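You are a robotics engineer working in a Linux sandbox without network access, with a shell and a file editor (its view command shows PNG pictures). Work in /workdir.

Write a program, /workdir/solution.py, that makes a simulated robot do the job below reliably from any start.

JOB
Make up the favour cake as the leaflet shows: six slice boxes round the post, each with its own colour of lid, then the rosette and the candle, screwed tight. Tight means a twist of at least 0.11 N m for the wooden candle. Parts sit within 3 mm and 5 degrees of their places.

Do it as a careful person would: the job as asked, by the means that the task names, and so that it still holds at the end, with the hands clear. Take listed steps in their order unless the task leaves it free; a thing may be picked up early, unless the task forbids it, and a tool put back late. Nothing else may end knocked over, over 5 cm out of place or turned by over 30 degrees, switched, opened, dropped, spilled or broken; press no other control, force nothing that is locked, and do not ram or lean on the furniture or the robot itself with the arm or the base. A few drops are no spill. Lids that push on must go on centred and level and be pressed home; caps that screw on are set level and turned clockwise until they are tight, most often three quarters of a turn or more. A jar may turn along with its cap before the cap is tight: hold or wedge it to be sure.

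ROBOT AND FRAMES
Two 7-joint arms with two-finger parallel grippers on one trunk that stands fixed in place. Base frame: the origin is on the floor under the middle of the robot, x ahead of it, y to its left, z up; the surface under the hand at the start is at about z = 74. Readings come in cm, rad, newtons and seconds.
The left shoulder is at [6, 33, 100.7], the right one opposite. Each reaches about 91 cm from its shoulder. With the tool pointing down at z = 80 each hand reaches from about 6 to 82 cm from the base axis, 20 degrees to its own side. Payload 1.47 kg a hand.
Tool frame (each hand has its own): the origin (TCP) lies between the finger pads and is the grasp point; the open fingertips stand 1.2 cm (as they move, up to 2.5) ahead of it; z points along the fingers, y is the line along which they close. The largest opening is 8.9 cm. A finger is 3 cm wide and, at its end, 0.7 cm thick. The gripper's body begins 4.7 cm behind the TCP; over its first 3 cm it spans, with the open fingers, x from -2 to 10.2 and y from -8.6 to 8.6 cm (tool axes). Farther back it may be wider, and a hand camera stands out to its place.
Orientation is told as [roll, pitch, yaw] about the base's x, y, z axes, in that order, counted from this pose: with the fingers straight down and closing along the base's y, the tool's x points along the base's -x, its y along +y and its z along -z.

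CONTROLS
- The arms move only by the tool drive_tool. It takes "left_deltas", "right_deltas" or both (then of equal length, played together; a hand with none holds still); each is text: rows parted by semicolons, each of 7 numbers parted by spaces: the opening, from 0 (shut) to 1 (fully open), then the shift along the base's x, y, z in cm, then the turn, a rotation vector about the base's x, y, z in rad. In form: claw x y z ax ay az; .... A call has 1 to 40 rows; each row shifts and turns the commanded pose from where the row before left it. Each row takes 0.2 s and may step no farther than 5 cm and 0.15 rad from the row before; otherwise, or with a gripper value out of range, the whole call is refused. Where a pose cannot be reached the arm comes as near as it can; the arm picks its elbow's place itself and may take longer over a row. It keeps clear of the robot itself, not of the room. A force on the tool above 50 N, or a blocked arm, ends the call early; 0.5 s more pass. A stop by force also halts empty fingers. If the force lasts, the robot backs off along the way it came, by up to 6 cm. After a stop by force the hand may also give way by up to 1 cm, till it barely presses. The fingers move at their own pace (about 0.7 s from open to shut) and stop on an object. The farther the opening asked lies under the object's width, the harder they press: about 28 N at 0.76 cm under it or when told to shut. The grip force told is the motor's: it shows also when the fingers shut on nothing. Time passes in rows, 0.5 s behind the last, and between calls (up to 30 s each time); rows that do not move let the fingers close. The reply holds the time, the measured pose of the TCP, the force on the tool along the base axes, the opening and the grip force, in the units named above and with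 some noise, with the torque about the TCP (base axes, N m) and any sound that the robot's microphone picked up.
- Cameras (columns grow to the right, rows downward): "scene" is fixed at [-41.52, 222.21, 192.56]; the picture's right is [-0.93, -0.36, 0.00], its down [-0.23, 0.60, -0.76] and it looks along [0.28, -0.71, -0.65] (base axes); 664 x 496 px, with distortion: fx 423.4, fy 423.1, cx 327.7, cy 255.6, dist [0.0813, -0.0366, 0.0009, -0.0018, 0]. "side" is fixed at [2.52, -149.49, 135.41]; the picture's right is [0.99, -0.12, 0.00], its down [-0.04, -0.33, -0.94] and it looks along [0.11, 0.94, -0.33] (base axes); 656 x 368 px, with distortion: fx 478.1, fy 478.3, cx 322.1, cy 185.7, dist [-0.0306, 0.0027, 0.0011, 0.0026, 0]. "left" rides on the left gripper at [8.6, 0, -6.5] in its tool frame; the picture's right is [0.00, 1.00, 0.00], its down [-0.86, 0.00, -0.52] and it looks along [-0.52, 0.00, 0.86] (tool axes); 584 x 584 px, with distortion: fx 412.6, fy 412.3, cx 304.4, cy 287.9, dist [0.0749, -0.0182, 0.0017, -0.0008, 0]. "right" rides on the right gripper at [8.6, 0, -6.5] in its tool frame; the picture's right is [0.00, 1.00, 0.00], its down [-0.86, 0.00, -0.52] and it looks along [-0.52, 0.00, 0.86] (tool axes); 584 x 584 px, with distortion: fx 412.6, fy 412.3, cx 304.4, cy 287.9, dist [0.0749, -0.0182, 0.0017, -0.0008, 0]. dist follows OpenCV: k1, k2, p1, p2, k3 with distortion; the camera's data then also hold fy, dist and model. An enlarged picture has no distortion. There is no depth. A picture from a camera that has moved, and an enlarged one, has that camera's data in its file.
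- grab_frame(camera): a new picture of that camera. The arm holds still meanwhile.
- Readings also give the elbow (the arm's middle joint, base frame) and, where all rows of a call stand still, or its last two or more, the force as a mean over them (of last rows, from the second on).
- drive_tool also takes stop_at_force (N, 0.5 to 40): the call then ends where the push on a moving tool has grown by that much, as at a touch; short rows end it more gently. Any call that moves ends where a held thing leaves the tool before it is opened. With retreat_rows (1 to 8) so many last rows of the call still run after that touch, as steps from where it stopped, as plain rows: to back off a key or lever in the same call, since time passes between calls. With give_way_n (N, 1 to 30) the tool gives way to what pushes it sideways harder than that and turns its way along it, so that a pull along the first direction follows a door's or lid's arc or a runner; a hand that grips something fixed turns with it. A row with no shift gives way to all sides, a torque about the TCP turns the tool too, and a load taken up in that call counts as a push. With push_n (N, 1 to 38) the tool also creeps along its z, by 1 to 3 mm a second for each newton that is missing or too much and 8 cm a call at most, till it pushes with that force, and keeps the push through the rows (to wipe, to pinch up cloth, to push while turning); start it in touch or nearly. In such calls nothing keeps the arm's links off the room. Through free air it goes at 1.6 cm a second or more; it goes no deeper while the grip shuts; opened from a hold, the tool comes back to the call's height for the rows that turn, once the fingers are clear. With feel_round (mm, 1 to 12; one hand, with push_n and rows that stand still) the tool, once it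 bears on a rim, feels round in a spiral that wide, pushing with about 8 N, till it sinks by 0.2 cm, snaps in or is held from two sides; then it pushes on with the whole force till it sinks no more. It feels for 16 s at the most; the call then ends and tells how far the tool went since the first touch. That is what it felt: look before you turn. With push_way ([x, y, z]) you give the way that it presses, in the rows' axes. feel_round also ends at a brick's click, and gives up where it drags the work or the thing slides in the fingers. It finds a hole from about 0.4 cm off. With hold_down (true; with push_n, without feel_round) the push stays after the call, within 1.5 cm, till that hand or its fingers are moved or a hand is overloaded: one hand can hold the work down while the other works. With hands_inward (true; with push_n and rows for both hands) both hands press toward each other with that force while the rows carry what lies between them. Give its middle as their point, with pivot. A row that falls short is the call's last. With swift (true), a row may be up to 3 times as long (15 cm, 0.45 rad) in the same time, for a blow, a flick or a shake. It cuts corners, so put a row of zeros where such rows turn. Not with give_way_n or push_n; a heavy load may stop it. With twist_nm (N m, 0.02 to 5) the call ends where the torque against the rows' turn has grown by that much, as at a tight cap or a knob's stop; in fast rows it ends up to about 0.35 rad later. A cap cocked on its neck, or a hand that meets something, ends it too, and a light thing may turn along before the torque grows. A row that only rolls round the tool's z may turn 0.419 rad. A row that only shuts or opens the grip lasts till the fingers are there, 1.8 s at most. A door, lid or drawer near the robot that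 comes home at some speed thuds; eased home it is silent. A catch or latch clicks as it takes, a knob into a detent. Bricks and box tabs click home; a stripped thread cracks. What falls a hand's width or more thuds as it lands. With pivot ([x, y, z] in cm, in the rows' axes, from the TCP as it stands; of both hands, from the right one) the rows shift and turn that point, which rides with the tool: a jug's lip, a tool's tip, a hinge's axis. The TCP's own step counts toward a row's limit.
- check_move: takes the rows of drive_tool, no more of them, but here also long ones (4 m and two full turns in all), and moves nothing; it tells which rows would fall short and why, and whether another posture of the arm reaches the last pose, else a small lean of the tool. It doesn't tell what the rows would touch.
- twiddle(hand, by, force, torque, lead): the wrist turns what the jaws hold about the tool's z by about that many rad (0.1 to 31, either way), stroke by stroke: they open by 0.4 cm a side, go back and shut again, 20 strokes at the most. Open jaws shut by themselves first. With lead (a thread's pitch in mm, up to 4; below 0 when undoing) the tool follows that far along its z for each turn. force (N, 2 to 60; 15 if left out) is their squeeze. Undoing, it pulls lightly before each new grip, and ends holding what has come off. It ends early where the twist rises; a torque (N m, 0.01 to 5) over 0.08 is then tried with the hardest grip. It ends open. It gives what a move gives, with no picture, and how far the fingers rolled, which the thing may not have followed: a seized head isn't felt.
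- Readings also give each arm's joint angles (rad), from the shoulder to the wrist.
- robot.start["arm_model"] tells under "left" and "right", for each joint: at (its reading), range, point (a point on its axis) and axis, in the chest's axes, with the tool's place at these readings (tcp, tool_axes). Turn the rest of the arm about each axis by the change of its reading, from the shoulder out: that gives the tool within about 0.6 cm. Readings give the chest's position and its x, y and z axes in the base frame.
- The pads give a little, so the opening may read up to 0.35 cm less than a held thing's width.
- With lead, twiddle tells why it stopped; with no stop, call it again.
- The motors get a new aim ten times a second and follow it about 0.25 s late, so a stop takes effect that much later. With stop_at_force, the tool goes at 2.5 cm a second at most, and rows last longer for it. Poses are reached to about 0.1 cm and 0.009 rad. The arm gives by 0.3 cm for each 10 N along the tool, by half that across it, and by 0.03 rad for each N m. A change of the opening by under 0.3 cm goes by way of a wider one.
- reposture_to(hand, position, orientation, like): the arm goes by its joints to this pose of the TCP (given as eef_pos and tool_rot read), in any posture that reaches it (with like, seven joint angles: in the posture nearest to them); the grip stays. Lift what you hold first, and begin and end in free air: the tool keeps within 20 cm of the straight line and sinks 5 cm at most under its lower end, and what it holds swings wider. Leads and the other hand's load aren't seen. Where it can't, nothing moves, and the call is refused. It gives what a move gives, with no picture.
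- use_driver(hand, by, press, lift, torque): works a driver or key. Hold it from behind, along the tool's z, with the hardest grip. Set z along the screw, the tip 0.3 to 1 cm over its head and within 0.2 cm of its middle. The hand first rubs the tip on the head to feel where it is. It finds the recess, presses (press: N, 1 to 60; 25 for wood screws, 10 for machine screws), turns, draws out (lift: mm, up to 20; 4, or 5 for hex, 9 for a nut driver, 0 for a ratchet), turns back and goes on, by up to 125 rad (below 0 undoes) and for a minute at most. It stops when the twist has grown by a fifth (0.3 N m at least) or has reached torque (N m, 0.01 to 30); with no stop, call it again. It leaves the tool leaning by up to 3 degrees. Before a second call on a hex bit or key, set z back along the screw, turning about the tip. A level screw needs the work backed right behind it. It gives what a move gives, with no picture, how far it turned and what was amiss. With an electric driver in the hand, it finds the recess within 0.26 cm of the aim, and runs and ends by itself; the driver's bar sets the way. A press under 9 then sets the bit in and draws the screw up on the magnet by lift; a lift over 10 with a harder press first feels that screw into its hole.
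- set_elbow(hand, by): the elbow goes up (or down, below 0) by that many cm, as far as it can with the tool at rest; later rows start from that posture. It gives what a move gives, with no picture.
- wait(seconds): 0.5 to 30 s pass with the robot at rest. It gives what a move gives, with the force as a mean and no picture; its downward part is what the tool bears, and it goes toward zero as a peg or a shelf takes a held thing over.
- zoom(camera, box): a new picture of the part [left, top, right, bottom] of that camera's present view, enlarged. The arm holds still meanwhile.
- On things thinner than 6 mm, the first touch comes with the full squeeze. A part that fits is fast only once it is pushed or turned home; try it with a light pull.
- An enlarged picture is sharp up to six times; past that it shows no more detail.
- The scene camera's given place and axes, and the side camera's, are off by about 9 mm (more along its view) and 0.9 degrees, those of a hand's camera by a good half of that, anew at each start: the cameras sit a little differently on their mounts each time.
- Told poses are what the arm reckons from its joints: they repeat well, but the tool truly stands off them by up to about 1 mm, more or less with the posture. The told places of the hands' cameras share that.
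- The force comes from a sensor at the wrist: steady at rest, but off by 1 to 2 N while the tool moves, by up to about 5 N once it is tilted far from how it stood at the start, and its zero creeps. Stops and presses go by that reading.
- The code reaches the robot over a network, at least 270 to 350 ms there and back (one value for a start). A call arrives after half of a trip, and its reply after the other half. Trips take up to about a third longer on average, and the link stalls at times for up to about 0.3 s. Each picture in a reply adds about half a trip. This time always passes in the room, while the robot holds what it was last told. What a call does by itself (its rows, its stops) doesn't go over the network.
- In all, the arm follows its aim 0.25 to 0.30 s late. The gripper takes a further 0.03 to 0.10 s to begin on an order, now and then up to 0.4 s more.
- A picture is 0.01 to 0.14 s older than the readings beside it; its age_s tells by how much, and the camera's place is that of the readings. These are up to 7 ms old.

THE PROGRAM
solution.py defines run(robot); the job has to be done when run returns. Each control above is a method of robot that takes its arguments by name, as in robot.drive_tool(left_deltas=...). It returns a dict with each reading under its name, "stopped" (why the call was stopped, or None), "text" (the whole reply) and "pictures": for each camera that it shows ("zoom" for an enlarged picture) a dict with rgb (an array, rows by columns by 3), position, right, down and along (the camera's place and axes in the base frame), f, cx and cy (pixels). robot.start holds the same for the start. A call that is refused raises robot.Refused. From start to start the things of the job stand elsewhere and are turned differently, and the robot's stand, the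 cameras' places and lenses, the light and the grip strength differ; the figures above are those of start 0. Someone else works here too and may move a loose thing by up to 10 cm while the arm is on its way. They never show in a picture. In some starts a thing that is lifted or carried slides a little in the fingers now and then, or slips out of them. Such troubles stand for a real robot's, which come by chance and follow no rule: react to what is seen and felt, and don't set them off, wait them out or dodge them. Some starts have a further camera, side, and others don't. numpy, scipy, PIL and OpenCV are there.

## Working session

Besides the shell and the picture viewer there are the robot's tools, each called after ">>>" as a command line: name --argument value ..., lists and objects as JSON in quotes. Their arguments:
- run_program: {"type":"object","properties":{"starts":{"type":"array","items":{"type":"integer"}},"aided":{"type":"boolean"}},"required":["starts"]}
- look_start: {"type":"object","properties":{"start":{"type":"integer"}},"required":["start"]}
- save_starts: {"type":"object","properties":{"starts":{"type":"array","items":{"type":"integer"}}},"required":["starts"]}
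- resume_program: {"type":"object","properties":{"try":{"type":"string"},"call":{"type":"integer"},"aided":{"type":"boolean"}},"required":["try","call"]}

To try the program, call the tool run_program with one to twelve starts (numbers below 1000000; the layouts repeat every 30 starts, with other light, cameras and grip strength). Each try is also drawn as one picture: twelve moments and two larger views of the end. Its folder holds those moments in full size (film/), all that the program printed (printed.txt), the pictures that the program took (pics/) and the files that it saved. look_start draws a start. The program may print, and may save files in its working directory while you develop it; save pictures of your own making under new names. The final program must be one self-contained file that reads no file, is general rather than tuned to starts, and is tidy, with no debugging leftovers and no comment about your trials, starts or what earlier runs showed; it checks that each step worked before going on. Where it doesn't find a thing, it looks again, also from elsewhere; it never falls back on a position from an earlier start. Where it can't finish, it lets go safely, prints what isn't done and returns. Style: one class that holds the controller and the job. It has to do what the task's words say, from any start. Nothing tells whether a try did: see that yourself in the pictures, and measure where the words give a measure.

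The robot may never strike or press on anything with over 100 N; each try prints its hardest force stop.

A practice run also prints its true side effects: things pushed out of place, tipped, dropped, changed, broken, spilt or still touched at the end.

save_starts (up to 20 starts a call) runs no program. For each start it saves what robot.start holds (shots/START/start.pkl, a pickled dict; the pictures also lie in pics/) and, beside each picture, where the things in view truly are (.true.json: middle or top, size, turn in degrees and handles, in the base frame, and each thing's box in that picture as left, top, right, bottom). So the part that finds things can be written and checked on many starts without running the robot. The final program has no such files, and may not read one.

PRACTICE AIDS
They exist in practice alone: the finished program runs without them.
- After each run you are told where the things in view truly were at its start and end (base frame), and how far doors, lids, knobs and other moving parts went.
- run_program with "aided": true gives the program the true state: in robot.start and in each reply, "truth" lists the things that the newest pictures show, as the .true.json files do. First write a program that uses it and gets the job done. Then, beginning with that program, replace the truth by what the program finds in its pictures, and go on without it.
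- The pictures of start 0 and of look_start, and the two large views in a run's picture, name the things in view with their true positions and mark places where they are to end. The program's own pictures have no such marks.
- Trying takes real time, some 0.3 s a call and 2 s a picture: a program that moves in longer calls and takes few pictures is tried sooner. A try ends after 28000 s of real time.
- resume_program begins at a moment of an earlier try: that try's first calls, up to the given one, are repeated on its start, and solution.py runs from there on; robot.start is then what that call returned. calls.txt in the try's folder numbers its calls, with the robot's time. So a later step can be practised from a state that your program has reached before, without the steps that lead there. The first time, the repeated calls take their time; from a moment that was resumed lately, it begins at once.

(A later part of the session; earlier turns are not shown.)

```bash
cd /workdir && cat dev/src/d_world.py dev/src/e_motion.py
```

```text
    # ---------------------------------------------------------------- keeping track

    def missing(self):
        """The kinds and colours of which fewer parts are known than the cake needs."""
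        have = [(part.kind, part.colour) for part in self.known()]
        return [sort for sort, count in STOCK.items() if have.count(sort) < count]

    def forget(self, part):
        self.loose = [other for other in self.loose if other is not part]

    def move_cake(self, motion):
        """Shift the cake by a measured motion, keeping it flat on the table."""
        pose = motion @ self.cake[0].pose
        pose = frame((*pose[:2, 3], self.table), heading(pose))
        for part in self.cake:
            part.pose = pose @ part.seat

    def locate_cake(self, view):
        """Measure the cake where it was last seen, else look for it in the whole picture."""
        others = self.known(*self.cake)
        fit = self.fit_resting(view, self.cake, others, 0.3, 0.03)
        if fit.score > GOOD_FIT - 0.08:
            self.move_cake(fit.motion)
            return True
        turns = wrap(around(36)) if len(self.cake) > 1 else TURNS["board"] - np.pi / 6
        for group, _ in self.discover(view, [(self.cake, turns)], others, least_seen=0.3):
            self.move_cake(group[0].pose @ inv(self.cake[0].pose))
            return True
        return False

    def review(self, view, dropped=False):
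        """Strike the loose parts that a picture shows to be gone, and add those that it shows new."""
        for part in self.loose:
            if self.within(view, self.project(view, middle(part))[0]):
                seen, suits = self.appraise(view, [part], self.known(part))
                if seen > 0.7 and suits < 0.4:
                    self.forget(part)
        kinds, found = dict.fromkeys(kind for kind, _ in self.missing()), []
        models = [way for kind in kinds for way in ways_to_lie(kind, self.table, dropped)]
        for group, fit in self.discover(view, models, self.known(), dropped) if models else []:
            if fit.score > SURE_FIT or not dropped:
                self.loose += group
            else:
                found.append((fit.score, group[0]))
            if dropped and not self.missing():
                break
        for _, part in sorted(found, key=lambda pair: -pair[0]):
            if (part.kind, part.colour) in self.missing():
                self.loose.append(part)
        self.chart(view)

    def chart(self, view):
        """Add a picture to the map of how tall the things are that stand about beside the parts.

        What is not bare cloth counts as a low thing, but whatever hides the far side of the table
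        counts as a board that leans back, as the leaflet does.
        """
        places = MAP_CORNER + (np.stack(np.indices(MAP_SHAPE), -1) + 0.5) * MAP_CELL
        ground = np.c_[places.reshape(-1, 2), np.full(self.free.size, self.table)]
        pixels, depth = self.project(view, ground)
        shown = np.flatnonzero(self.within(view, pixels) & (depth < 55))
        x, y = (pixels[shown] / 2).astype(int).T
        self.free.flat[shown] |= ((self.likeness(view)[y, x, SURFACE["cloth"]] > 0.3)
                                  & ~self.covered(view, [view.fingers])[y, x])
        for part in self.known():
            self.free.flat[distance(part, ground + [0, 0, 0.2]) < 2] = True
        free = cv2.morphologyEx(self.free.astype(np.uint8), cv2.MORPH_CLOSE, square(3))
        ahead = places[..., 0]
        open_cloth = cv2.morphologyEx(free, cv2.MORPH_OPEN, square(9))
        foot = (ahead * open_cloth).max(0)
        foot = np.maximum(np.where(foot > 0, foot, foot.max()), FAR_SIDE)
        heights = np.where(free, 0, np.clip(1.75 * (ahead - foot) + 2, 4, 26))
        self.heights = cv2.dilate(heights, square(3))

    def overview(self, x, y):
        """Look down on a place of the table; on near places aslant, so the arm need not fold."""
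        self.take_over(self.hand if y * SIDE[self.hand] > -8 else HANDS[int(y < 0)])
        self.opening[self.hand] = FULL_OPENING
        rotation = pointing(np.pi, CAMERA_TILT * np.clip((x - 36) / 40, 0, 1))
        sight = SURVEY_RANGE * np.array([-np.sin(CAMERA_TILT), 0, np.cos(CAMERA_TILT)])
        spot = np.array([np.clip(x, 32, 78), np.clip(y, -54, 54), self.table])
        self.travel(frame(spot - rotation @ (CAMERA_PLACE + sight), rotation=rotation))
        return self.look()

    def survey(self, offset=0.0):
        """Yield pictures that cover the table."""
        for hand in HANDS[::-1] if self.hand == HANDS[1] else HANDS:
            for x, y in SURVEY:
                yield self.overview(x - offset, (y + offset) * SIDE[hand])

    def search(self, spot):
        """Look round a place till the cake and all parts are known, then all over the table."""
        x, y = spot[:2]
        for dx, dy in ((-3, 0), (-10, 10), (4, -10)):
            self.take_stock(self.overview(x + dx, y + dy))
            if not self.missing():
                return

    def search_all(self, wanted):
        for offset in (0, 7):
            for view in self.survey(offset):
                self.take_stock(view)
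                if wanted():
                    return

    def take_stock(self, view):
        if self.appraise(view, self.cake, self.loose)[0] > 0.5:
            self.locate_cake(view)
        self.review(view, dropped=True)

    def get_to_know_the_table(self):
        """Find the board, true up both cameras on it, then find the parts and what stands about."""
        for self.hand in HANDS[::-1]:
            self.rest()
        views, models = [], ways_to_lie("board", self.table, False)
        for offset in (0, 7):
            views += self.survey(offset)
            found = [pair for view in views for pair in self.discover(view, models, [])]
            if found:
                break
        else:
            raise RuntimeError("the cake board is nowhere to be seen")
        board = max(found, key=lambda pair: pair[1].score * pair[1].seen)[0][0]
        board.pose = frame(board.pose[:3, 3], (heading(board.pose) + 2) % (np.pi / 3) - 2)
        board.seat, self.cake, first_seen = np.eye(4), [board], middle(board)
        for view in views:
            self.chart(view)
        for hand in (self.hand, HANDS[self.hand == HANDS[0]]):
            self.take_over(hand)
            self.calibrate()
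        if norm(middle(board) - first_seen) > 2.5:
            views = list(self.survey())
        self.free[:] = False
        for view in views:
            self.review(view)

    def calibrate(self):
        """Find how the working hand's camera truly sits, from views of the board all round."""
        board, shots = self.cake[0], []
        for swing, away in BOARD_VIEWS * 3:
            pose = self.viewpoint(board.pose[:3, 3], swing, away)
            if pose is None or not self.travel(pose):
                continue
            view, group = self.look(), [board]
            for doubt in ((0.8, 0.8, 0.5, 0.015, 0.015, 0.03), (0.3, 0.3, 0.5, 0.03, 0.03, 0.02)):
                fit = self.fit(view, group, [], group[0].pose, doubt)
                group = shifted(group, fit.motion)
            if fit.score < GOOD_FIT:
                self.locate_cake(view)
                continue
            shots.append((view.told, inv(self.camera(view)) @ group[0].pose))
            if self.solve_camera(shots) > 4:
                shots = shots[-1:]
                self.solve_camera(shots)
            if len(shots) == 4:
                return
        raise RuntimeError(f"the {self.hand} camera's pictures of the board do not agree")

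    def solve_camera(self, shots):
        """Set the camera's error and the board's place so that all shots agree; give the misfit."""
        board = self.cake[0]

        def misfits(values):
            pose = board.pose @ frame((*values[6:8], values[9]), values[8])
            gaps = [twist_of(inv(pose) @ told @ pose_of(values[:6]) @ seen) for told, seen in shots]
            return np.r_[(np.array(gaps) / [0.05, 0.05, 0.08, 0.005, 0.005, 0.004]).ravel(),
                         values[:3] / 0.5, values[3:6] / 0.012, values[9] / 0.03]

        solved = least_squares(misfits, np.zeros(10))
        self.camera_error[self.hand] = pose_of(solved.x[:6])
        self.move_cake(board.pose @ frame((*solved.x[6:8], 0), solved.x[8]) @ inv(board.pose))
        return np.abs(solved.fun[:-7]).max()

    def viewpoint(self, spot, swing, away):
        """A free pose in reach from which the camera sees a spot, swung round from straight on."""
        yaw = self.bearing(self.hand, spot) + np.pi + swing
        for lean in (0.1, 0.3, CAMERA_TILT, 0.75):
            rotation = pointing(yaw, lean)
            sight = rotation @ [-np.sin(CAMERA_TILT - 0.12), 0, np.cos(CAMERA_TILT - 0.12)]
            pose = frame(spot - away * sight - rotation @ CAMERA_PLACE, rotation=rotation)
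            points = apply(pose, hand_points(FULL_OPENING))
            if self.slack(self.hand, pose) > 1 and self.clearance(points, self.known()) > 2.5:
                return pose
        return None

    # ---------------------------------------------------------------- moving

    def reading(self, name):
        return self.state[f"{self.hand}_{name}"]

    def width(self):
        return self.reading("grip_width")

    def tool(self):
        rotation = Rotation.from_euler("xyz", self.reading("tool_rot")).as_matrix()
        return frame(self.reading("eef_pos"), rotation=rotation @ TOOL_DOWN)

    @staticmethod
    def bearing(hand, place):
        return np.arctan2(*(place - SHOULDER[hand])[1::-1])

    def coordinates(self, hand, pose, roll=0.0):
        """A pose as place, lean and yaw, with the yaw counted the way that the wrist can turn."""
        rotation = pose[:3, :3] @ TOOL_DOWN
        lean = unit(np.array([-rotation[1, 2], rotation[0, 2], 0])) * tilt(rotation)
        usual = self.bearing(hand, pose[:3, 3]) + SIDE[hand] * (np.pi + roll - 0.25)
        return np.r_[pose[:3, 3], lean[:2], usual + wrap(heading(turn(-lean) @ rotation) - usual)]

    def slack(self, hand, pose):
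        """How far a pose is within the arm's reach and the wrist's range; below zero if outside."""
        wrist = apply(pose, (0, 0, -24.7)) - SHOULDER[hand]
        along = wrist @ pose[:3, 2]
        reach = 64 - np.hypot(along, np.sqrt(wrist @ wrist - along ** 2) - 7.6)
        yaw = SIDE[hand] * (self.coordinates(hand, pose)[5] - self.bearing(hand, pose[:3, 3]))
        return min(reach, 10 * (yaw - 0.3), 10 * (2 * np.pi - 0.8 - yaw), SIDE[hand] * pose[1, 3] + 28)

    def poses_along(self, path, step, swing=0.14):
        """The poses from the tool's present one through those of a path, in even steps."""
        marks = [self.coordinates(self.hand, self.tool(), self.reading("joint angles")[6])]
        for pose in path:
            start, end = marks[-1], self.coordinates(self.hand, pose)
            way = end - start
            count = int(max(norm(way[:3]) / step, (norm(way[3:5]) + abs(way[5])) / swing) + 0.98)
            marks += list(np.linspace(start, end, count + 1)[1:])
        marks = np.array(marks)
        poses = np.tile(np.eye(4), (len(marks), 1, 1))
        poses[:, :3, 3] = marks[:, :3]
        poses[:, :3, :3] = (turn(np.c_[marks[:, 3:5], np.zeros(len(marks))])
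                            @ turn(marks[:, 5:] * [0, 0, 1]) @ TOOL_DOWN)
        return poses

    def drive(self, rows, **options):
        """Send rows to the working hand; tell why they were stopped, if they were."""
        claw = self.opening[self.hand] / FULL_OPENING
        for first in range(0, len(rows), 40):
            text = "; ".join(" ".join(f"{value:.5f}" for value in (claw, *row))
                             for row in rows[first:first + 40])
            self.state = self.robot.drive_tool(**{f"{self.hand}_deltas": text}, **options)
            if self.held:
                self.held.pose = self.tool() @ inv(self.grasp)
            if self.state["stopped"]:
                break
        return self.state["stopped"]

    def move(self, *path, step=4.0, **options):
        """Move along a path; tell whether the tool got to its end."""
        for _ in range(1 if options else 3):
            poses = self.poses_along(path, step)
            turns = Rotation.from_matrix(poses[1:, :3, :3] @ poses[:-1, :3, :3].transpose(0, 2, 1)
                                         ).as_rotvec() if len(poses) > 1 else np.zeros((0, 3))
            if self.drive([*np.c_[np.diff(poses[:, :3, 3], axis=0), turns], np.zeros(6)], **options):
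                return False
            miss, path = twist_of(inv(path[-1]) @ self.tool()), path[-1:]
            if norm(miss[:3]) < 0.13 and norm(miss[3:]) < 0.012 or norm(miss[:3]) > 3:
                break
        return norm(miss[:3]) < 0.3 and norm(miss[3:]) < 0.03

    def creep(self, *path, force=4.0, step=0.5):
        """Move slowly and stop at a touch; tell whether the tool got to the end untouched."""
        return self.move(*path, step=step, stop_at_force=force)

    def grip(self, opening):
        self.opening[self.hand] = opening
        self.drive([np.zeros(6)] * 2)

    def clearance(self, points, parts):
        """The least gap from the points to the parts, the table and what else stands on it."""
        x, y = np.clip((points[:, :2] - MAP_CORNER) // MAP_CELL, 0, np.array(MAP_SHAPE) - 1).astype(int).T
        above = points[:, 2] - self.table
        least = np.where(self.heights[x, y] > 0, above - self.heights[x, y], 3 * above).min()
        for part in parts:
            near = ((points - middle(part)) ** 2).sum(1) < (part.mesh.radius + 3) ** 2
            if near.any():
                least = min(least, distance(part, points[near]).min())
        return least

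    def travel(self, goal):
        """Go to a pose by the lowest way that is clear, nearer to the robot if need be."""
        start, parts = self.tool(), self.known(self.held)
        points = np.r_[hand_points(round(self.width(), 1)),
                       hand_points(round(self.opening[self.hand] or self.width(), 1))]
        if self.held:
            points = np.r_[points, apply(inv(self.grasp), self.held.mesh.points)]
        best = (-np.inf, None)
        for rise, back in sorted(product(range(0, 30), (0, 10, 20)), key=lambda way: way[0] + 0.7 * way[1]):
            level = min(start[2, 3], goal[2, 3]) + rise
            first, last = (raised(pose, max(0, level - pose[2, 3])) for pose in (start, goal))
            inner = [frame((-np.clip(pose[0, 3] - 40, 0, back), 0, 0)) @ pose for pose in (first, last)]
            path = [first, *inner, last]
            poses = self.poses_along(path, 1.5, 0.12)
            poses = poses[np.argmax(poses[:, 2, 3] > first[2, 3] - 0.05):]
            swept = points @ poses[:, :3, :3].transpose(0, 2, 1) + poses[:, None, :3, 3]
            gap = self.clearance(swept.reshape(-1, 3), parts)
            if gap > best[0] + 0.05 and min(self.slack(self.hand, pose) for pose in (first, last)) > min(
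                    -1, self.slack(self.hand, start) - 1):
                best = (gap, path)
                if gap > 1.5:
                    break
        return best[0] > 0.3 and self.move(*best[1], goal, step=3.0 if self.held else 4.5)

    def wound_up(self, limit):
        """Whether the upper arm has rolled so far that the shoulder may run out of range."""
        return abs(self.reading("joint angles")[2]) > limit

    def rest(self):
        """Take the working hand out of the way, with its arm in an easy posture."""
        self.opening[self.hand] = FULL_OPENING
        place = np.array(REST) * [1, SIDE[self.hand], 1]
        bearing = self.bearing(self.hand, place)
        arrived = self.travel(frame(place, rotation=pointing(bearing + np.pi, 0)))
        if not arrived:
            self.withdraw()
        if (self.wound_up(0.6) or not arrived) and self.tool()[2, 3] > self.table + 18:
            with suppress(self.robot.Refused):
                self.state = self.robot.reposture_to(
                    hand=self.hand, position=place.tolist(),
                    orientation=[0, 0, wrap(bearing + np.pi)],
                    like=[-SIDE[self.hand] * bearing, 0, 0, 2.1, 0, 1.2, 0])

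    def take_over(self, hand):
        """Make this the working hand, with the other one out of its way."""
        if hand != self.hand or self.wound_up(1.0):
            self.rest()
            self.hand = hand

    # ---------------------------------------------------------------- planning

    def margin(self, hand, part, pose):
        """How safely a hand can come to a pose and leave it again; below zero if it cannot."""
        slack = min(self.slack(hand, near) for near in (pose, raised(pose, 7), drawn_back(pose, 5)))
        if slack < 0:
            return slack
        points = hand_points(OPEN_WIDTH[part.kind])
        swept = np.concatenate([apply(pose, points - [0, 0, back]) for back in (0, 0.7, 3, 6)])
        return min(slack / 3 + 0.1, self.clearance(swept, self.known(part)) - 0.3, 1.2)

    def misgiving(self, hand, pose):
        """The cost of sending a hand to a pose like one at which it has failed before."""
        return sum(3 * np.exp(-0.3 * ((pose - failed) ** 2).sum())
                   for other, failed in self.failed if other == hand)

    def holds(self, part, most_lean=np.pi):
        """The hands and grasps with which a part can be taken where it lies, the best first."""
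        found = []
        for grasp, hand in product(grasps(part.kind), HANDS):
            start = part.pose @ grasp.pose
            margin = self.margin(hand, part, start) if grasp.lean <= most_lean else -1
            if margin >= 0:
                cost = (grasp.cost + 0.01 * norm(start[:3, 3] - SHOULDER[hand]) + 1.2 - margin
                        + 0.2 * (hand != self.hand) + self.misgiving(hand, start))
                found.append(Record(hand=hand, grasp=grasp.pose, start=start, cost=cost))
        return sorted(found, key=lambda hold: hold.cost)

    def plan(self, part, holds, goals):
        """The best of these holds, and the goal, to take a part to one of the goals; or None."""
        best = Record(cost=np.inf)
        for hold, goal in product(holds, goals):
            if hold.cost > best.cost:
                break
            hand, end = hold.hand, goal @ hold.grasp
            way = self.coordinates(hand, end) - self.coordinates(hand, hold.start)
            cost = hold.cost + 0.15 * abs(way[5]) + 0.03 * norm(way[:3]) + self.misgiving(hand, end)
            if cost < best.cost:
                way_in = goal @ frame(WAY_IN[part.kind][0]) @ hold.grasp
                margin = min(self.margin(hand, part, end), self.slack(hand, way_in))
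                if margin >= 0 and cost + 1.2 - margin < best.cost:
                    best = Record(part=part, hand=hand, grasp=hold.grasp, goal=goal, stopover=False,
                                  cost=cost + 1.2 - margin)
        return best if best.cost < np.inf else None

    def free_spots(self, part, near):
        """Open places on the cloth where a part could stand, those near a point first."""
        room = cv2.distanceTransform((self.heights == 0).astype(np.uint8), cv2.DIST_L2, 5) * MAP_CELL
        spots = []
        for x, y in product(range(32, 68, 3), range(-48, 49, 3)):
            spot = np.array([x, y, self.table])
            gap = min([room[tuple(((spot[:2] - MAP_CORNER) // MAP_CELL).astype(int))]] + [
                norm(spot - middle(other)) - other.mesh.radius for other in self.known(part)])
            if gap > part.mesh.radius + 1:
                spots.append((norm(spot - near) - 2 * min(gap - part.mesh.radius, 4), x, y))
        return [np.array([x, y, self.table]) for _, x, y in sorted(spots)]

    def plan_stopover(self, part, goals):
        """A plan that stands a part where it can be grasped afresh for one of the goals."""
        start, holds = part.pose, self.holds(part, 0.9)
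        spots = self.free_spots(part, start[:3, 3])[:6] + self.free_spots(part, COMMON_GROUND)[:30]
        for spot, yaw in product(spots, (0, 0.8, -0.8, 1.9, -1.9)):
            plan = self.plan(part, holds, [frame(spot, heading(start) + yaw)])
            if plan:
                part.pose, plan.stopover = plan.goal, True
                onward = self.plan(part, self.holds(part, 0.2), goals)
                part.pose = start
                if onward:
                    return plan
        return None

    def choose(self, parts, goals):
        """The best plan for one of the parts: straight there, else by a stopover, else leaning far."""
        for planner in (lambda part: self.plan(part, self.holds(part, 0.36), goals),
                        lambda part: self.plan_stopover(part, goals),
                        lambda part: self.plan(part, self.holds(part), goals)):
            plans = [plan for plan in map(planner, parts) if plan]
            if plans:
                return min(plans, key=lambda plan: plan.cost)
        return None
```

```bash
cd /workdir && cat dev/src/f_job.py dev/src/z_debug.py; cat dev/build.sh dev/resume.sh
```

```text
    # ---------------------------------------------------------------- handling

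    def holding(self):
        return abs(self.width() - HELD_WIDTH[self.held.kind]) < 0.3

    def withdraw(self):
        self.move(drawn_back(self.tool(), HOVER), step=2.0)

    def release(self):
        """Open the fingers and draw them back; the part that they held is loose again."""
        part, self.held = self.held, None
        self.loose.append(part)
        self.grip(OPEN_WIDTH[part.kind])
        self.withdraw()
        return part

    def measure_held(self, view):
        """Measure how the held part sits in the fingers; tell whether it was seen there."""
        part = self.held
        if not self.holding():
            return False
        pads = self.tool() @ frame((0, 0, fingertip(self.width()) - 0.7))
        spin = {"box": 0.015, "lid": 0.03, "rosette": 0.1, "candle": 0.001}[part.kind]
        fit = self.refit(view, part, self.known(part), pads, (
            (0.05, 0.05, 0.05, 0.008, 0.01, spin), (0.15, 0.06, 0.4, 0.01, 0.08, 2 * spin),
            (0.5, 0.1, 0.8, 0.03, 0.3, 5 * spin)))
        if fit.score < GOOD_FIT:
            return False
        part.pose = fit.motion @ part.pose
        self.grasp = inv(part.pose) @ self.tool()
        return True

    def pick(self, part, plan):
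        """Take a part up as planned; tell whether it is in the hand."""
        self.take_over(plan.hand)
        self.opening[self.hand] = OPEN_WIDTH[part.kind]
        planned = part.pose @ plan.grasp
        hover = HOVER if self.slack(self.hand, drawn_back(planned, HOVER)) > 0 else 5
        if not self.travel(drawn_back(planned, hover)):
            self.failed.append((self.hand, planned))
            return False
        view, others = self.look(), self.known(part)
        fit = self.fit_loose(view, part, others, 0.3, 0.06)
        if fit.score < GOOD_FIT:
            self.forget(part)
            self.review(view)
            return False
        part.pose, colour = fit.motion @ part.pose, part.colour
        part.colour = self.colour_of(view, part, others) or colour
        self.review(view)
        pose = part.pose @ plan.grasp
        if part.colour != colour or norm(pose - planned) > 1.5 or self.margin(self.hand, part, pose) < -0.15:
            return False
        if self.move(drawn_back(pose, 5), step=2.0) and self.creep(pose):
            self.grip(0)
            self.forget(part)
            self.held, self.grasp = part, plan.grasp
            if self.holding() and self.move(raised(pose, 2.5), step=1.0) and self.measure_held(self.look()):
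                return True
            self.creep(pose)
            self.release()
        else:
            self.failed.append((self.hand, planned))
            self.withdraw()
        self.forget(part)
        self.review(self.look())
        return False

    def put_down(self, goal):
        """Stand the held part on the table."""
        if self.travel(raised(goal, 2.5) @ self.grasp) and self.measure_held(self.look()):
            self.creep(raised(goal, -0.3) @ self.grasp, force=3.0, step=0.3)
            self.release().pose = goal
            return True
        return False

    def get_rid(self):
        """End a carry that went wrong: set the part down if it is still held, and lose track of it."""
        part = self.held
        if self.width() > 0.3:
            self.move(raised(self.tool(), 3), step=1.0)
            upright = heading(part.pose) + np.array([0, 0.8, -0.8])
            for spot in self.free_spots(part, part.pose[:3, 3]):
                poses = [frame(spot, yaw) @ self.grasp for yaw in upright]
                poses = [pose for pose in poses if self.margin(self.hand, part, pose) > 0.2]
                if poses and self.travel(raised(poses[0], 3)):
                    self.creep(raised(poses[0], -1), force=3.0, step=0.3)
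                    break
                if self.width() < 0.3:
                    break
        self.forget(self.release())

    def find_cake_again(self):
        """Look for the cake from higher up, with the part in the hand."""
        for _ in range(2):
            if self.move(raised(self.tool(), 8), step=2.0) and self.locate_cake(self.look()):
                return True
        return False

    def off_seat(self, part, seat):
        """How far a part is from a place on the cake: across, in height and in angle."""
        miss = inv(self.cake[0].pose @ seat) @ part.pose
        angle = norm(twist_of(miss)[3:]) if part.colour else tilt(miss)
        return norm(miss[:2, 3]), miss[2, 3], angle

    def line_up(self, seat, offset, first):
        """Bring the held part to a place near its seat, correcting by sight."""
        part = self.held
        for _ in range(4):
            if not part.colour and not first:
                seat[:3, :3] = turn([0, 0, heading(part.pose) - heading(self.cake[0].pose)])
            goal = self.cake[0].pose @ seat @ frame(offset) @ self.grasp
            if self.margin(self.hand, part, self.cake[0].pose @ seat @ self.grasp) < -0.3:
                return False
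            if not (self.travel(goal) if first else self.creep(goal)):
                return False
            view = self.look()
            if not self.measure_held(view):
                return False
            if not self.locate_cake(view):
                if not self.find_cake_again():
                    return False
                return None
            across, height, angle = self.off_seat(part, seat @ frame(offset))
            if across < (0.6 if first else 0.07) and abs(height) < 0.3 and angle < (0.1 if first else 0.02):
                break
            if not first and across > 1:
                return None
        return True

    def press_home(self, seat):
        """Lower the held part into its seat; if it catches on an edge, feel round for the way."""
        part, home = self.held, self.cake[0].pose @ seat @ self.grasp
        above = WAY_IN[part.kind][1][2]
        self.creep(raised(home, min(above, 1.1) if part.colour else above), raised(home, -0.2),
                   force=3.5, step=0.25)
        if part.kind == "lid" and self.holding():
            self.creep(raised(home, -0.4), force=8.0, step=0.2)
        if self.tool()[2, 3] > home[2, 3] + 0.3 and self.holding():
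            self.drive([np.zeros(6)] * 2, push_n=8, push_way=[0, 0, -1], feel_round=3)

    def insert(self, seat):
        """Take the held part to its seat and press it home; tell whether it is there."""
        part = self.held
        far, near = WAY_IN[part.kind]
        for _ in range(4):
            lined_up = self.line_up(seat, far, True) and self.line_up(seat, near, False)
            if lined_up is False:
                return False
            if lined_up:
                self.press_home(seat)
                view = self.look()
                if not self.measure_held(view):
                    return False
                if self.locate_cake(view):
                    across, height, angle = self.off_seat(part, seat)
                    if across < 0.22 and -0.4 < height < 0.2 and angle < 0.06:
                        return True
                self.move(raised(self.tool(), near[2]), step=0.5)
        return False

    def seated(self, view, part, seat):
        """Measure a part that should be in a seat on the cake; give its pose if it is."""
        doubts = ((0.1, 0.1, 0.04, 0.005, 0.005, 0.025), (0.15, 0.15, 0.25, 0.04, 0.04, 0.04),
                  (0.5, 0.5, 0.6, 0.15, 0.15, 0.15)) if part.colour else (
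            (0.05, 0.05, 0.04, 0.005, 0.005, 0.1), (0.04, 0.04, 0.4, 0.015, 0.015, 0.1))
        seen = new_part(part.kind, self.cake[0].pose @ seat, part.colour)
        fit = self.refit(view, seen, self.known(part), seen.pose, doubts)
        seen.pose = fit.motion @ seen.pose
        across, height, angle = self.off_seat(seen, seat)
        fits = fit.score > GOOD_FIT and across < 0.25 and -0.4 < height < 0.22 and angle < 0.07
        return seen.pose if fits else None

    def settle(self, step, part, seat):
        """Check that a part that was let go sits in its seat, and book it there."""
        for view in self.views_of(part):
            pose = self.seated(view, part, seat)
            if pose is not None:
                play = twist_of(inv(self.cake[0].pose @ seat) @ pose) / 2
                part.seat = seat @ pose_of(np.clip(play, -PLAY, PLAY))
                part.pose, step.part = self.cake[0].pose @ part.seat, part
                self.forget(part)
                self.cake.append(part)
                return True
        return False

    def views_of(self, part):
        """Yield pictures of a part on the cake: from where the hand is, then from round about."""
        for swing in (None, 0, 1.2, -1.2):
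            pose = None if swing is None else self.viewpoint(middle(part), swing, 23)
            if swing is None or pose is not None and self.travel(pose):
                view = self.look()
                if self.locate_cake(view):
                    yield view

    # ---------------------------------------------------------------- the job

    def seats(self, step):
        """The poses on the board in which the part of a step may sit."""
        if step.kind == "box":
            return [frame(yaw=step.pocket * np.pi / 3) @ frame(SEAT["box"])]
        if step.kind == "lid":
            box = next(other for other in self.steps if other.pocket == step.pocket).part
            return [box.seat @ frame(SEAT["lid"])]
        return [frame(SEAT[step.kind], yaw) for yaw in around(8)]

    def suitable(self, step):
        """The loose parts that will do for a step; one that lies askew has to be cleared first."""
        parts = [part for part in self.loose if (part.kind, part.colour) == (step.kind, step.colour)]
        return [part for part in parts if not self.lies_flat(part)] or parts

    def attempt(self, step):
        """Make one try at a step of the leaflet."""
        if not self.suitable(step):
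            self.search_all(lambda: self.suitable(step))
        if not self.suitable(step):
            raise RuntimeError(f"no part for {step.name} is to be seen")
        board = self.cake[0].pose
        plan = self.choose(self.suitable(step), [board @ seat for seat in self.seats(step)])
        part = plan.part if plan else self.suitable(step)[0]
        if plan is None:
            self.forget(part)
        elif self.pick(part, plan):
            seat = inv(board) @ plan.goal
            if not (self.put_down(plan.goal) if plan.stopover else self.insert(seat)):
                if self.holding():
                    self.failed.append((self.hand, plan.goal @ plan.grasp))
                self.get_rid()
            elif not plan.stopover and not self.settle(step, self.release(), seat):
                self.forget(part)
        if not any(part is other for other in self.known()) and self.missing():
            self.search(middle(part))

    def take_candle(self, step):
        """Close the fingers on the candle where it stands on the cake; tell whether they hold it."""
        candle, above = step.part, grasps("candle")[0].pose
        ways = [(hand, candle.pose @ frame(yaw=yaw) @ above) for hand in HANDS for yaw in around(12)]
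        hand, pose = max(ways, key=lambda way: (way[0] == self.hand) + min(
            5, *(self.slack(way[0], way[1] @ frame((0, 0, -back), yaw))
                 for back, yaw in ((HOVER, 0), (0, -1.2), (0, 1.2)))))
        self.take_over(hand)
        self.opening[hand], grasp = OPEN_WIDTH["candle"], inv(candle.pose) @ pose
        if not (self.travel(raised(pose, HOVER)) and self.locate_cake(self.look())):
            self.search(middle(candle))
            return False
        pose, planned = candle.pose @ grasp, pose
        if norm(pose - planned) < 1 and self.move(raised(pose, 6.5), step=2.0) and self.creep(pose):
            self.grip(0)
            if self.width() < 0.3:
                step.part = None
                self.cake.pop()
            return abs(self.width() - HELD_WIDTH["candle"]) < 0.3
        return False

    def run_down(self):
        """Turn the candle lightly till it resists."""
        for _ in range(8):
            self.state = self.robot.twiddle(hand=self.hand, by=12, force=15, torque=0.07,
                                            lead=THREAD_PITCH_MM)
            if self.state["stopped"]:
                return True
        return False

    def tighten(self, grasp):
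        """Tighten the candle while pressing the cake to the table, so that it cannot turn along."""
        for twist in TIGHT_NM + np.array([0.04, 0.04, 0.025, 0.015]):
            self.grip(OPEN_WIDTH["candle"])
            self.move(frame((*grasp[:2, 3], self.tool()[2, 3]), rotation=grasp[:3, :3]), step=0.5)
            self.grip(0)
            if abs(self.width() - HELD_WIDTH["candle"]) > 0.3:
                return False
            self.drive([np.zeros(6)] * 4, push_n=10)
            stop = self.drive([[0, 0, 0, 0, 0, -0.03]] * 40, push_n=10, twist_nm=float(twist))
            if stop and "torque" in stop:
                return True
        return False

    def screw_candle(self, step):
        """Make one try at screwing the candle tight, and see that it has gone all the way down."""
        candle, down = step.part, frame((0, 0, SCREWED_DOWN))
        start, tight = candle.seat[2, 3], self.take_candle(step)
        if tight:
            grasp = self.tool()
            tight = self.run_down() and self.tighten(grasp)
            candle.seat[2, 3] = max(SCREWED_DOWN, start + self.tool()[2, 3] - grasp[2, 3])
        self.grip(OPEN_WIDTH["candle"])
        self.move(raised(self.tool(), max(0, self.table + 21 - self.tool()[2, 3])), step=2.0)
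        self.tight = tight and any(self.seated(view, candle, down) is not None
                                   for view in self.views_of(candle))

    def inspect(self):
        """Look the finished cake over; a step whose part is amiss no longer counts as done."""
        amiss = [step for step in self.steps if step.kind in ("lid", "rosette")]
        for view in self.views_of(self.cake[0]):
            amiss = [step for step in amiss if self.seated(view, step.part, step.part.seat) is None]
            if not amiss:
                return
        for step in amiss:
            step.part = None

    def make_cake(self):
        self.get_to_know_the_table()
        while not self.tight:
            step = next((step for step in self.steps if step.part is None), self.steps[-1])
            if step.tries == TRIES:
                raise RuntimeError(f"{step.name} would not go on")
            step.tries += 1
            if step.part is None:
                self.attempt(step)
            else:
                self.screw_candle(step)
        self.inspect()

    def run(self):
        """Do the job, leave the hands empty and clear, and tell what is not done."""
        try:
            self.make_cake()
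        except (RuntimeError, self.robot.Refused) as trouble:
            print(f"Stopped: {trouble}")
        with suppress(self.robot.Refused):
            if self.held:
                self.get_rid()
            self.rest()
        undone = [f"{step.name} is not in place" for step in self.steps if step.part is None]
        undone += [] if self.tight else ["the candle is not screwed tight"]
        print("Not done: " + "; ".join(undone) + "." if undone else "The cake is made up.")


def run(robot):
    CakeMaker(robot).run()


import pickle, time, traceback, os, copy, zlib, base64
_LOG=open('log.txt','w',buffering=1)
def dprint(*a): print(*a,file=_LOG)
class Dbg(CakeMaker):
    def __init__(s, robot):
        super().__init__(robot); s.log=[]; s.snaps=[]; s.tr=None; s.cpu=time.process_time()
    def say(s,*a): dprint('%6.1f c%-3d'%(s.state['time_s'],s.robot.n),*a)
    def truth(s):
        t=s.robot.last.get('truth')
        if t is None: return None
        t=t['things'] if isinstance(t,dict) else t
        return t
    def cmp(s,part):
        t=s.tr
        if not t: return ''
        c=[x for x in t if x['name'].split()[-1]==part.kind]
        if not c: return 'notruth'
        m=middle(part); x=min(c,key=lambda x:norm(np.array(x['centre'])-m))
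        per={'board':60,'rosette':1e-3,'candle':1e-3}.get(part.kind,360)
        return '[%s err %s yaw %.1f tilt %.1f/%s]'%(x['name'][:5],(m-x['centre']).round(2),(np.degrees(heading(part.pose))-x['yaw']+per/2)%per-per/2,np.degrees(tilt(part.pose)),x['tilt'])
    def look(s):
        v=super().look(); s.tr=s.truth() or s.tr
        pic=dict(s.robot.last['pictures'][s.hand]); pic['rgb']=cv2.imencode('.png',pic['rgb'])[1]
        cp=lambda P:[dict(kind=p.kind,colour=p.colour,pose=p.pose.copy(),seat=p.seat) for p in P]
        s.log.append(dict(name=traceback.extract_stack()[-2].name,n=s.robot.n,hand=s.hand,pic=pic,tool=s.tool(),width=s.width(),truth=s.truth(),cam=s.camera_error[s.hand].copy(),cake=cp(s.cake),loose=cp(s.loose),held=cp([s.held] if s.held else []),gain=s.colour_gain[s.hand],table=s.table))
        v.id=len(s.log)-1; s.say('look #%d'%v.id,s.log[-1]['name'],s.hand); return v
    def fit(s,view,group,others,axes,doubt):
        f=super().fit(view,group,others,axes,doubt); who=[x.name for x in traceback.extract_stack()[-6:-1]]
        if 'confirm' not in who: dprint('         fit %s%s sup %.2f suits %.2f seen %.2f d=%s'%(group[0].kind,'+%d'%(len(group)-1) if len(group)>1 else '',f.support,f.suits,f.seen,twist_of(inv(axes)@f.motion@axes).round(3).tolist()),s.cmp(shifted(group,f.motion)[0]))
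        return f
    def discover(s,view,*a,**k):
        for g,f in super().discover(view,*a,**k):
            s.say('found in #%d'%view.id,g[0].kind,g[0].colour,g[0].pose[:3,3].round(1),'tilt %.0f sup %.2f suits %.2f seen %.2f'%(np.degrees(tilt(g[0].pose)),f.support,f.suits,f.seen),s.cmp(g[0])); yield g,f
    def drive(s,rows,**k):
        r=super().drive(rows,**k); snd=[l for l in s.state['text'].split('\n') if 'sound' in l.lower() or 'hear' in l.lower()]
        s.say('drive',s.hand[0],len(rows),k or '',s.reading('eef_pos'),'F',s.reading('force'),'Tz',s.reading('wrist_torque')[2],'yaw',s.reading('tool_rot')[2],'ff',s.reading('finger_force'),'w',s.width(),'q',np.round(s.reading('joint angles'),1)[[0,1,2,6]].tolist(),('STOP '+r[:110]) if r else '',snd or '',*[l[-110:] for l in s.state['text'].split('\n') if 'out of reach' in l]); return r
    def move(s,*path,**k):
        r=super().move(*path,**k)
        if not r: s.say('MISS',(s.tool()[:3,3]-path[-1][:3,3]).round(2),'%.3f'%norm(twist_of(inv(path[-1])@s.tool())[3:]))
        return r
    def snap(s,name):
        d={k:v for k,v in vars(s).items() if k not in('robot','state','log','tr','cpu','snaps')}
        d=copy.deepcopy(d,{id(part_mesh(k)):k for k in SHAPES})
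        s.snaps.append((s.robot.n,name,zlib.compress(pickle.dumps(d)))); s.say('SNAP',len(s.snaps)-1,name)
    def attempt(s,step):
        s.snap(step.name)
        if [st is step for st in s.steps].index(True)>LAST: raise SystemError('enough')
        return super().attempt(step)
    def screw_candle(s,step):
        s.snap('screw')
        if LAST<14: raise SystemError('enough')
        return super().screw_candle(step)
    def get_to_know_the_table(s):
        if not RESUME: return super().get_to_know_the_table()
        n,d=RESUME; d=pickle.loads(zlib.decompress(base64.b64decode(d))); vars(s).update(d); s.robot.n=n
        for p in s.known(): p.mesh=part_mesh(p.kind)
        for st in s.steps: st.tries=0; st.name=new_step(st.kind,st.pocket).name
        s.state=s.robot.wait(seconds=0.5)
    def insert(s,seat):
        step=next(st for st in s.steps if st.part is None); key=[st is step for st in s.steps].index(True); s.dropped=getattr(s,'dropped',{})
        if s.dropped.get(key,0)>=DROPS.get(step.kind,0): return super().insert(seat)
        s.dropped[key]=s.dropped.get(key,0)+1; step.tries-=1
        r=np.random.default_rng([SEED,key,s.dropped[key],int(s.cake[0].pose[0,3]*3)]); u=r.random(); part=s.held; far,near=np.array(WAY_IN[part.kind],float); C=s.cake[0].pose
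        if TOPPLE: u=1
        if u<0.35: how='far'; goal=C@seat@frame(far+[*r.normal(0,.3,2),0])
        elif u<0.5: how='between'; goal=C@seat@frame(far+(near-far)*r.uniform(0.3,1))
        else:
            how='over'; a=r.uniform(0,7); d=10.5*np.sqrt(r.random()); goal=frame(C[:3,3]+[d*np.cos(a),d*np.sin(a),0.5],heading(C@seat)+r.normal(0,.25))
            if TOPPLE: goal=frame(C[:3,3]+[TOPPLE*d*np.cos(a),TOPPLE*d*np.sin(a),0.5],rotation=turn([*0.42*unit(r.normal(0,1,2)),0])@goal[:3,:3])
            while s.clearance(apply(goal,part.mesh.points),s.known(part))<1.5 or s.margin(s.hand,part,goal@s.grasp)<0 and goal[2,3]<86: goal=raised(goal,0.3)
        if how=='between': s.line_up(seat,far,True); ok=s.held and s.creep(goal@s.grasp)
        else: ok=s.travel(goal@s.grasp)
        if not ok: return False
        s.say('INJECT',how,step.name,(inv(C)@goal)[:3,3].round(1))
        s.grip(HELD_WIDTH[part.kind]+0.7); s.move(s.tool()@frame((0,0,-4))); s.grip(0); return False
RESUME=None; DROPS={}; SEED=0; LAST=99; TOPPLE=0
def _wrap(name,fmt):
    inner=getattr(Dbg,name)
    def f(s,*a,**k):
        t=time.process_time(); r=inner(s,*a,**k); s.say(name.upper(),fmt(s,r,*a),'cpu %.1f'%(time.process_time()-t)); return r
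    setattr(Dbg,name,f)
_wrap('solve_camera',lambda s,r,sh:'%d misfit %.1f %s %s'%(len(sh),r,twist_of(s.camera_error[s.hand]).round(3).tolist(),s.cmp(s.cake[0])))
_wrap('pick',lambda s,r,p,pl:'%s %s %s lean %.0f cost %.1f -> %s'%(p.colour,p.kind,pl.hand,np.degrees(np.pi-tilt(pl.grasp)),pl.cost,r))
for _n in('insert','put_down','get_rid','search','search_all','find_cake_again','screw_candle','inspect','take_candle','run_down','tighten'): _wrap(_n,lambda s,r,*a:'-> %s missing %s'%(r,s.missing()))
_wrap('get_to_know_the_table',lambda s,r:'missing %s n=%d'%(s.missing(),len(s.loose)))
_wrap('plan_stopover',lambda s,r,*a:'%s'%(r.goal[:3,3] if r else None))
_wrap('settle',lambda s,r,st,p,seat:'%s %s off %s %s'%(st.name,r,np.round(s.off_seat(p,seat),3),s.cmp(p)))
def _off(s,part,seat):
    r=CakeMaker.off_seat(s,part,seat); dprint('         off',np.round(r,3)); return r
Dbg.off_seat=_off
class Count:
    def __init__(s,r): s.r=r; s.n=0; s.start=r.start; s.Refused=r.Refused
    def __getattr__(s,name):
        def f(**k):
            s.n+=1; s.last=getattr(s.r,name)(**k)
            if name=='twiddle': dprint('%6.1f c%-3d'%(s.last['time_s'],s.n),'TWIDDLE',k,s.last[k['hand']+'_eef_pos'],s.last[k['hand']+'_tool_rot'],repr(s.last['stopped']),s.last['text'].split('\n')[-4:])
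            if name=='reposture_to': dprint('%6.1f c%-3d'%(s.last['time_s'],s.n),'REPOSTURE',k['hand'],s.last[k['hand']+'_joint angles'],s.last['stopped'])
            return s.last
        return f
def run(robot):
    j=Dbg(Count(robot))
    try: j.run()
    except SystemError: pass
    except Exception: traceback.print_exc(file=__import__('sys').stdout)
    finally:
        pickle.dump(dict(log=j.log,snaps=j.snaps,heights=j.heights,free=j.free),open('log.pkl','wb')); print(j.state['time_s'],'END cpu %.0f'%(time.process_time()-j.cpu),[st.tries for st in j.steps],[int(st.part is not None) for st in j.steps],j.tight)
#!/bin/sh
cd /workdir; if [ "$1" = final ]; then cat dev/src/[a-y]_*.py > solution.py; else cat dev/src/[a-z]_*.py > solution.py; fi; python -m py_compile solution.py && wc -l solution.py
#!/bin/sh
# usage: resume.sh RUNDIR SNAPINDEX
cd /workdir; sh dev/build.sh; python - "$1" "$2" <<'PY'
import sys,pickle,base64
n,name,d=pickle.load(open('runs/%s/log.pkl'%sys.argv[1],'rb'))['snaps'][int(sys.argv[2])]
open('solution.py','a').write('\nRESUME=(%d,%r)\n'%(n,base64.b64encode(d).decode())); print('resume at call',n,name)
PY
```

>>> resume_program --try "022_start8" --call 323 --aided true

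```text
start 8: the program ran to its end; ended at 880 s after 51 calls; force stops 0; side effects: none; picture: runs/023_start8/film.png
truly, at the start (base frame, cm): cake board middle [54.9, -5.7, 78.0], turned -92.0 degrees; pink slice box middle [67.8, -34.0, 76.2], turned -80.0 degrees; pink slice lid middle [37.0, 10.4, 75.6], turned -159.0 degrees; cream slice box middle [55.1, -52.0, 76.2], turned -29.0 degrees; cream slice lid middle [50.2, 23.7, 75.6], turned -178.0 degrees; brown slice box middle [63.9, 37.5, 76.2], turned -59.0 degrees; brown slice lid middle [75.7, 24.1, 75.6], turned -91.0 degrees; pink slice box middle [51.7, -25.5, 76.2], turned 180.0 degrees; pink slice lid middle [69.1, -50.4, 75.6], turned 21.0 degrees; cream slice box middle [68.7, -21.9, 76.2], turned -74.0 degrees; cream slice lid middle [54.3, -38.5, 75.6], turned 132.0 degrees; brown slice box middle [41.6, 43.2, 76.2], turned 101.0 degrees; brown slice lid middle [61.9, 12.5, 75.6], turned 148.0 degrees; gold rosette middle [73.2, 4.2, 74.7], turned -93.0 degrees; wooden candle middle [77.9, -31.9, 77.3], turned -29.0 degrees
truly, at the end (base frame, cm): cake board middle [54.9, -5.8, 78.0], turned -92.0 degrees; pink slice box middle [55.2, -1.0, 77.0], turned 88.0 degrees; pink slice lid middle [54.9, -10.6, 79.8], turned -92.0 degrees; cream slice box middle [51.0, -3.3, 77.0], turned 148.0 degrees; cream slice lid middle [58.9, -8.4, 79.8], turned -32.0 degrees; brown slice box middle [50.8, -8.0, 77.0], turned -152.0 degrees; brown slice lid middle [50.8, -8.1, 79.8], turned -152.0 degrees; pink slice box middle [54.8, -10.6, 77.0], turned -92.0 degrees; pink slice lid middle [55.2, -1.0, 79.8], turned 88.0 degrees; cream slice lid middle [51.0, -3.3, 79.8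], turned 147.0 degrees; brown slice lid middle [59.2, -3.6, 79.8], turned 28.0 degrees; gold rosette middle [54.9, -5.8, 80.4], turned -89.0 degrees; wooden candle middle [54.9, -5.8, 84.4], turned -149.0 degrees; number twelve box middle [59.5, -88.5, 76.5], turned 172.0 degrees
The cake is made up.
879.8 END cpu 7 [0, 0, 0, 0, 0, 0, 0, 0, 0, 0, 0, 0, 0, 3] [1, 1, 1, 1, 1, 1, 1, 1, 1, 1, 1, 1, 1, 1] True
```

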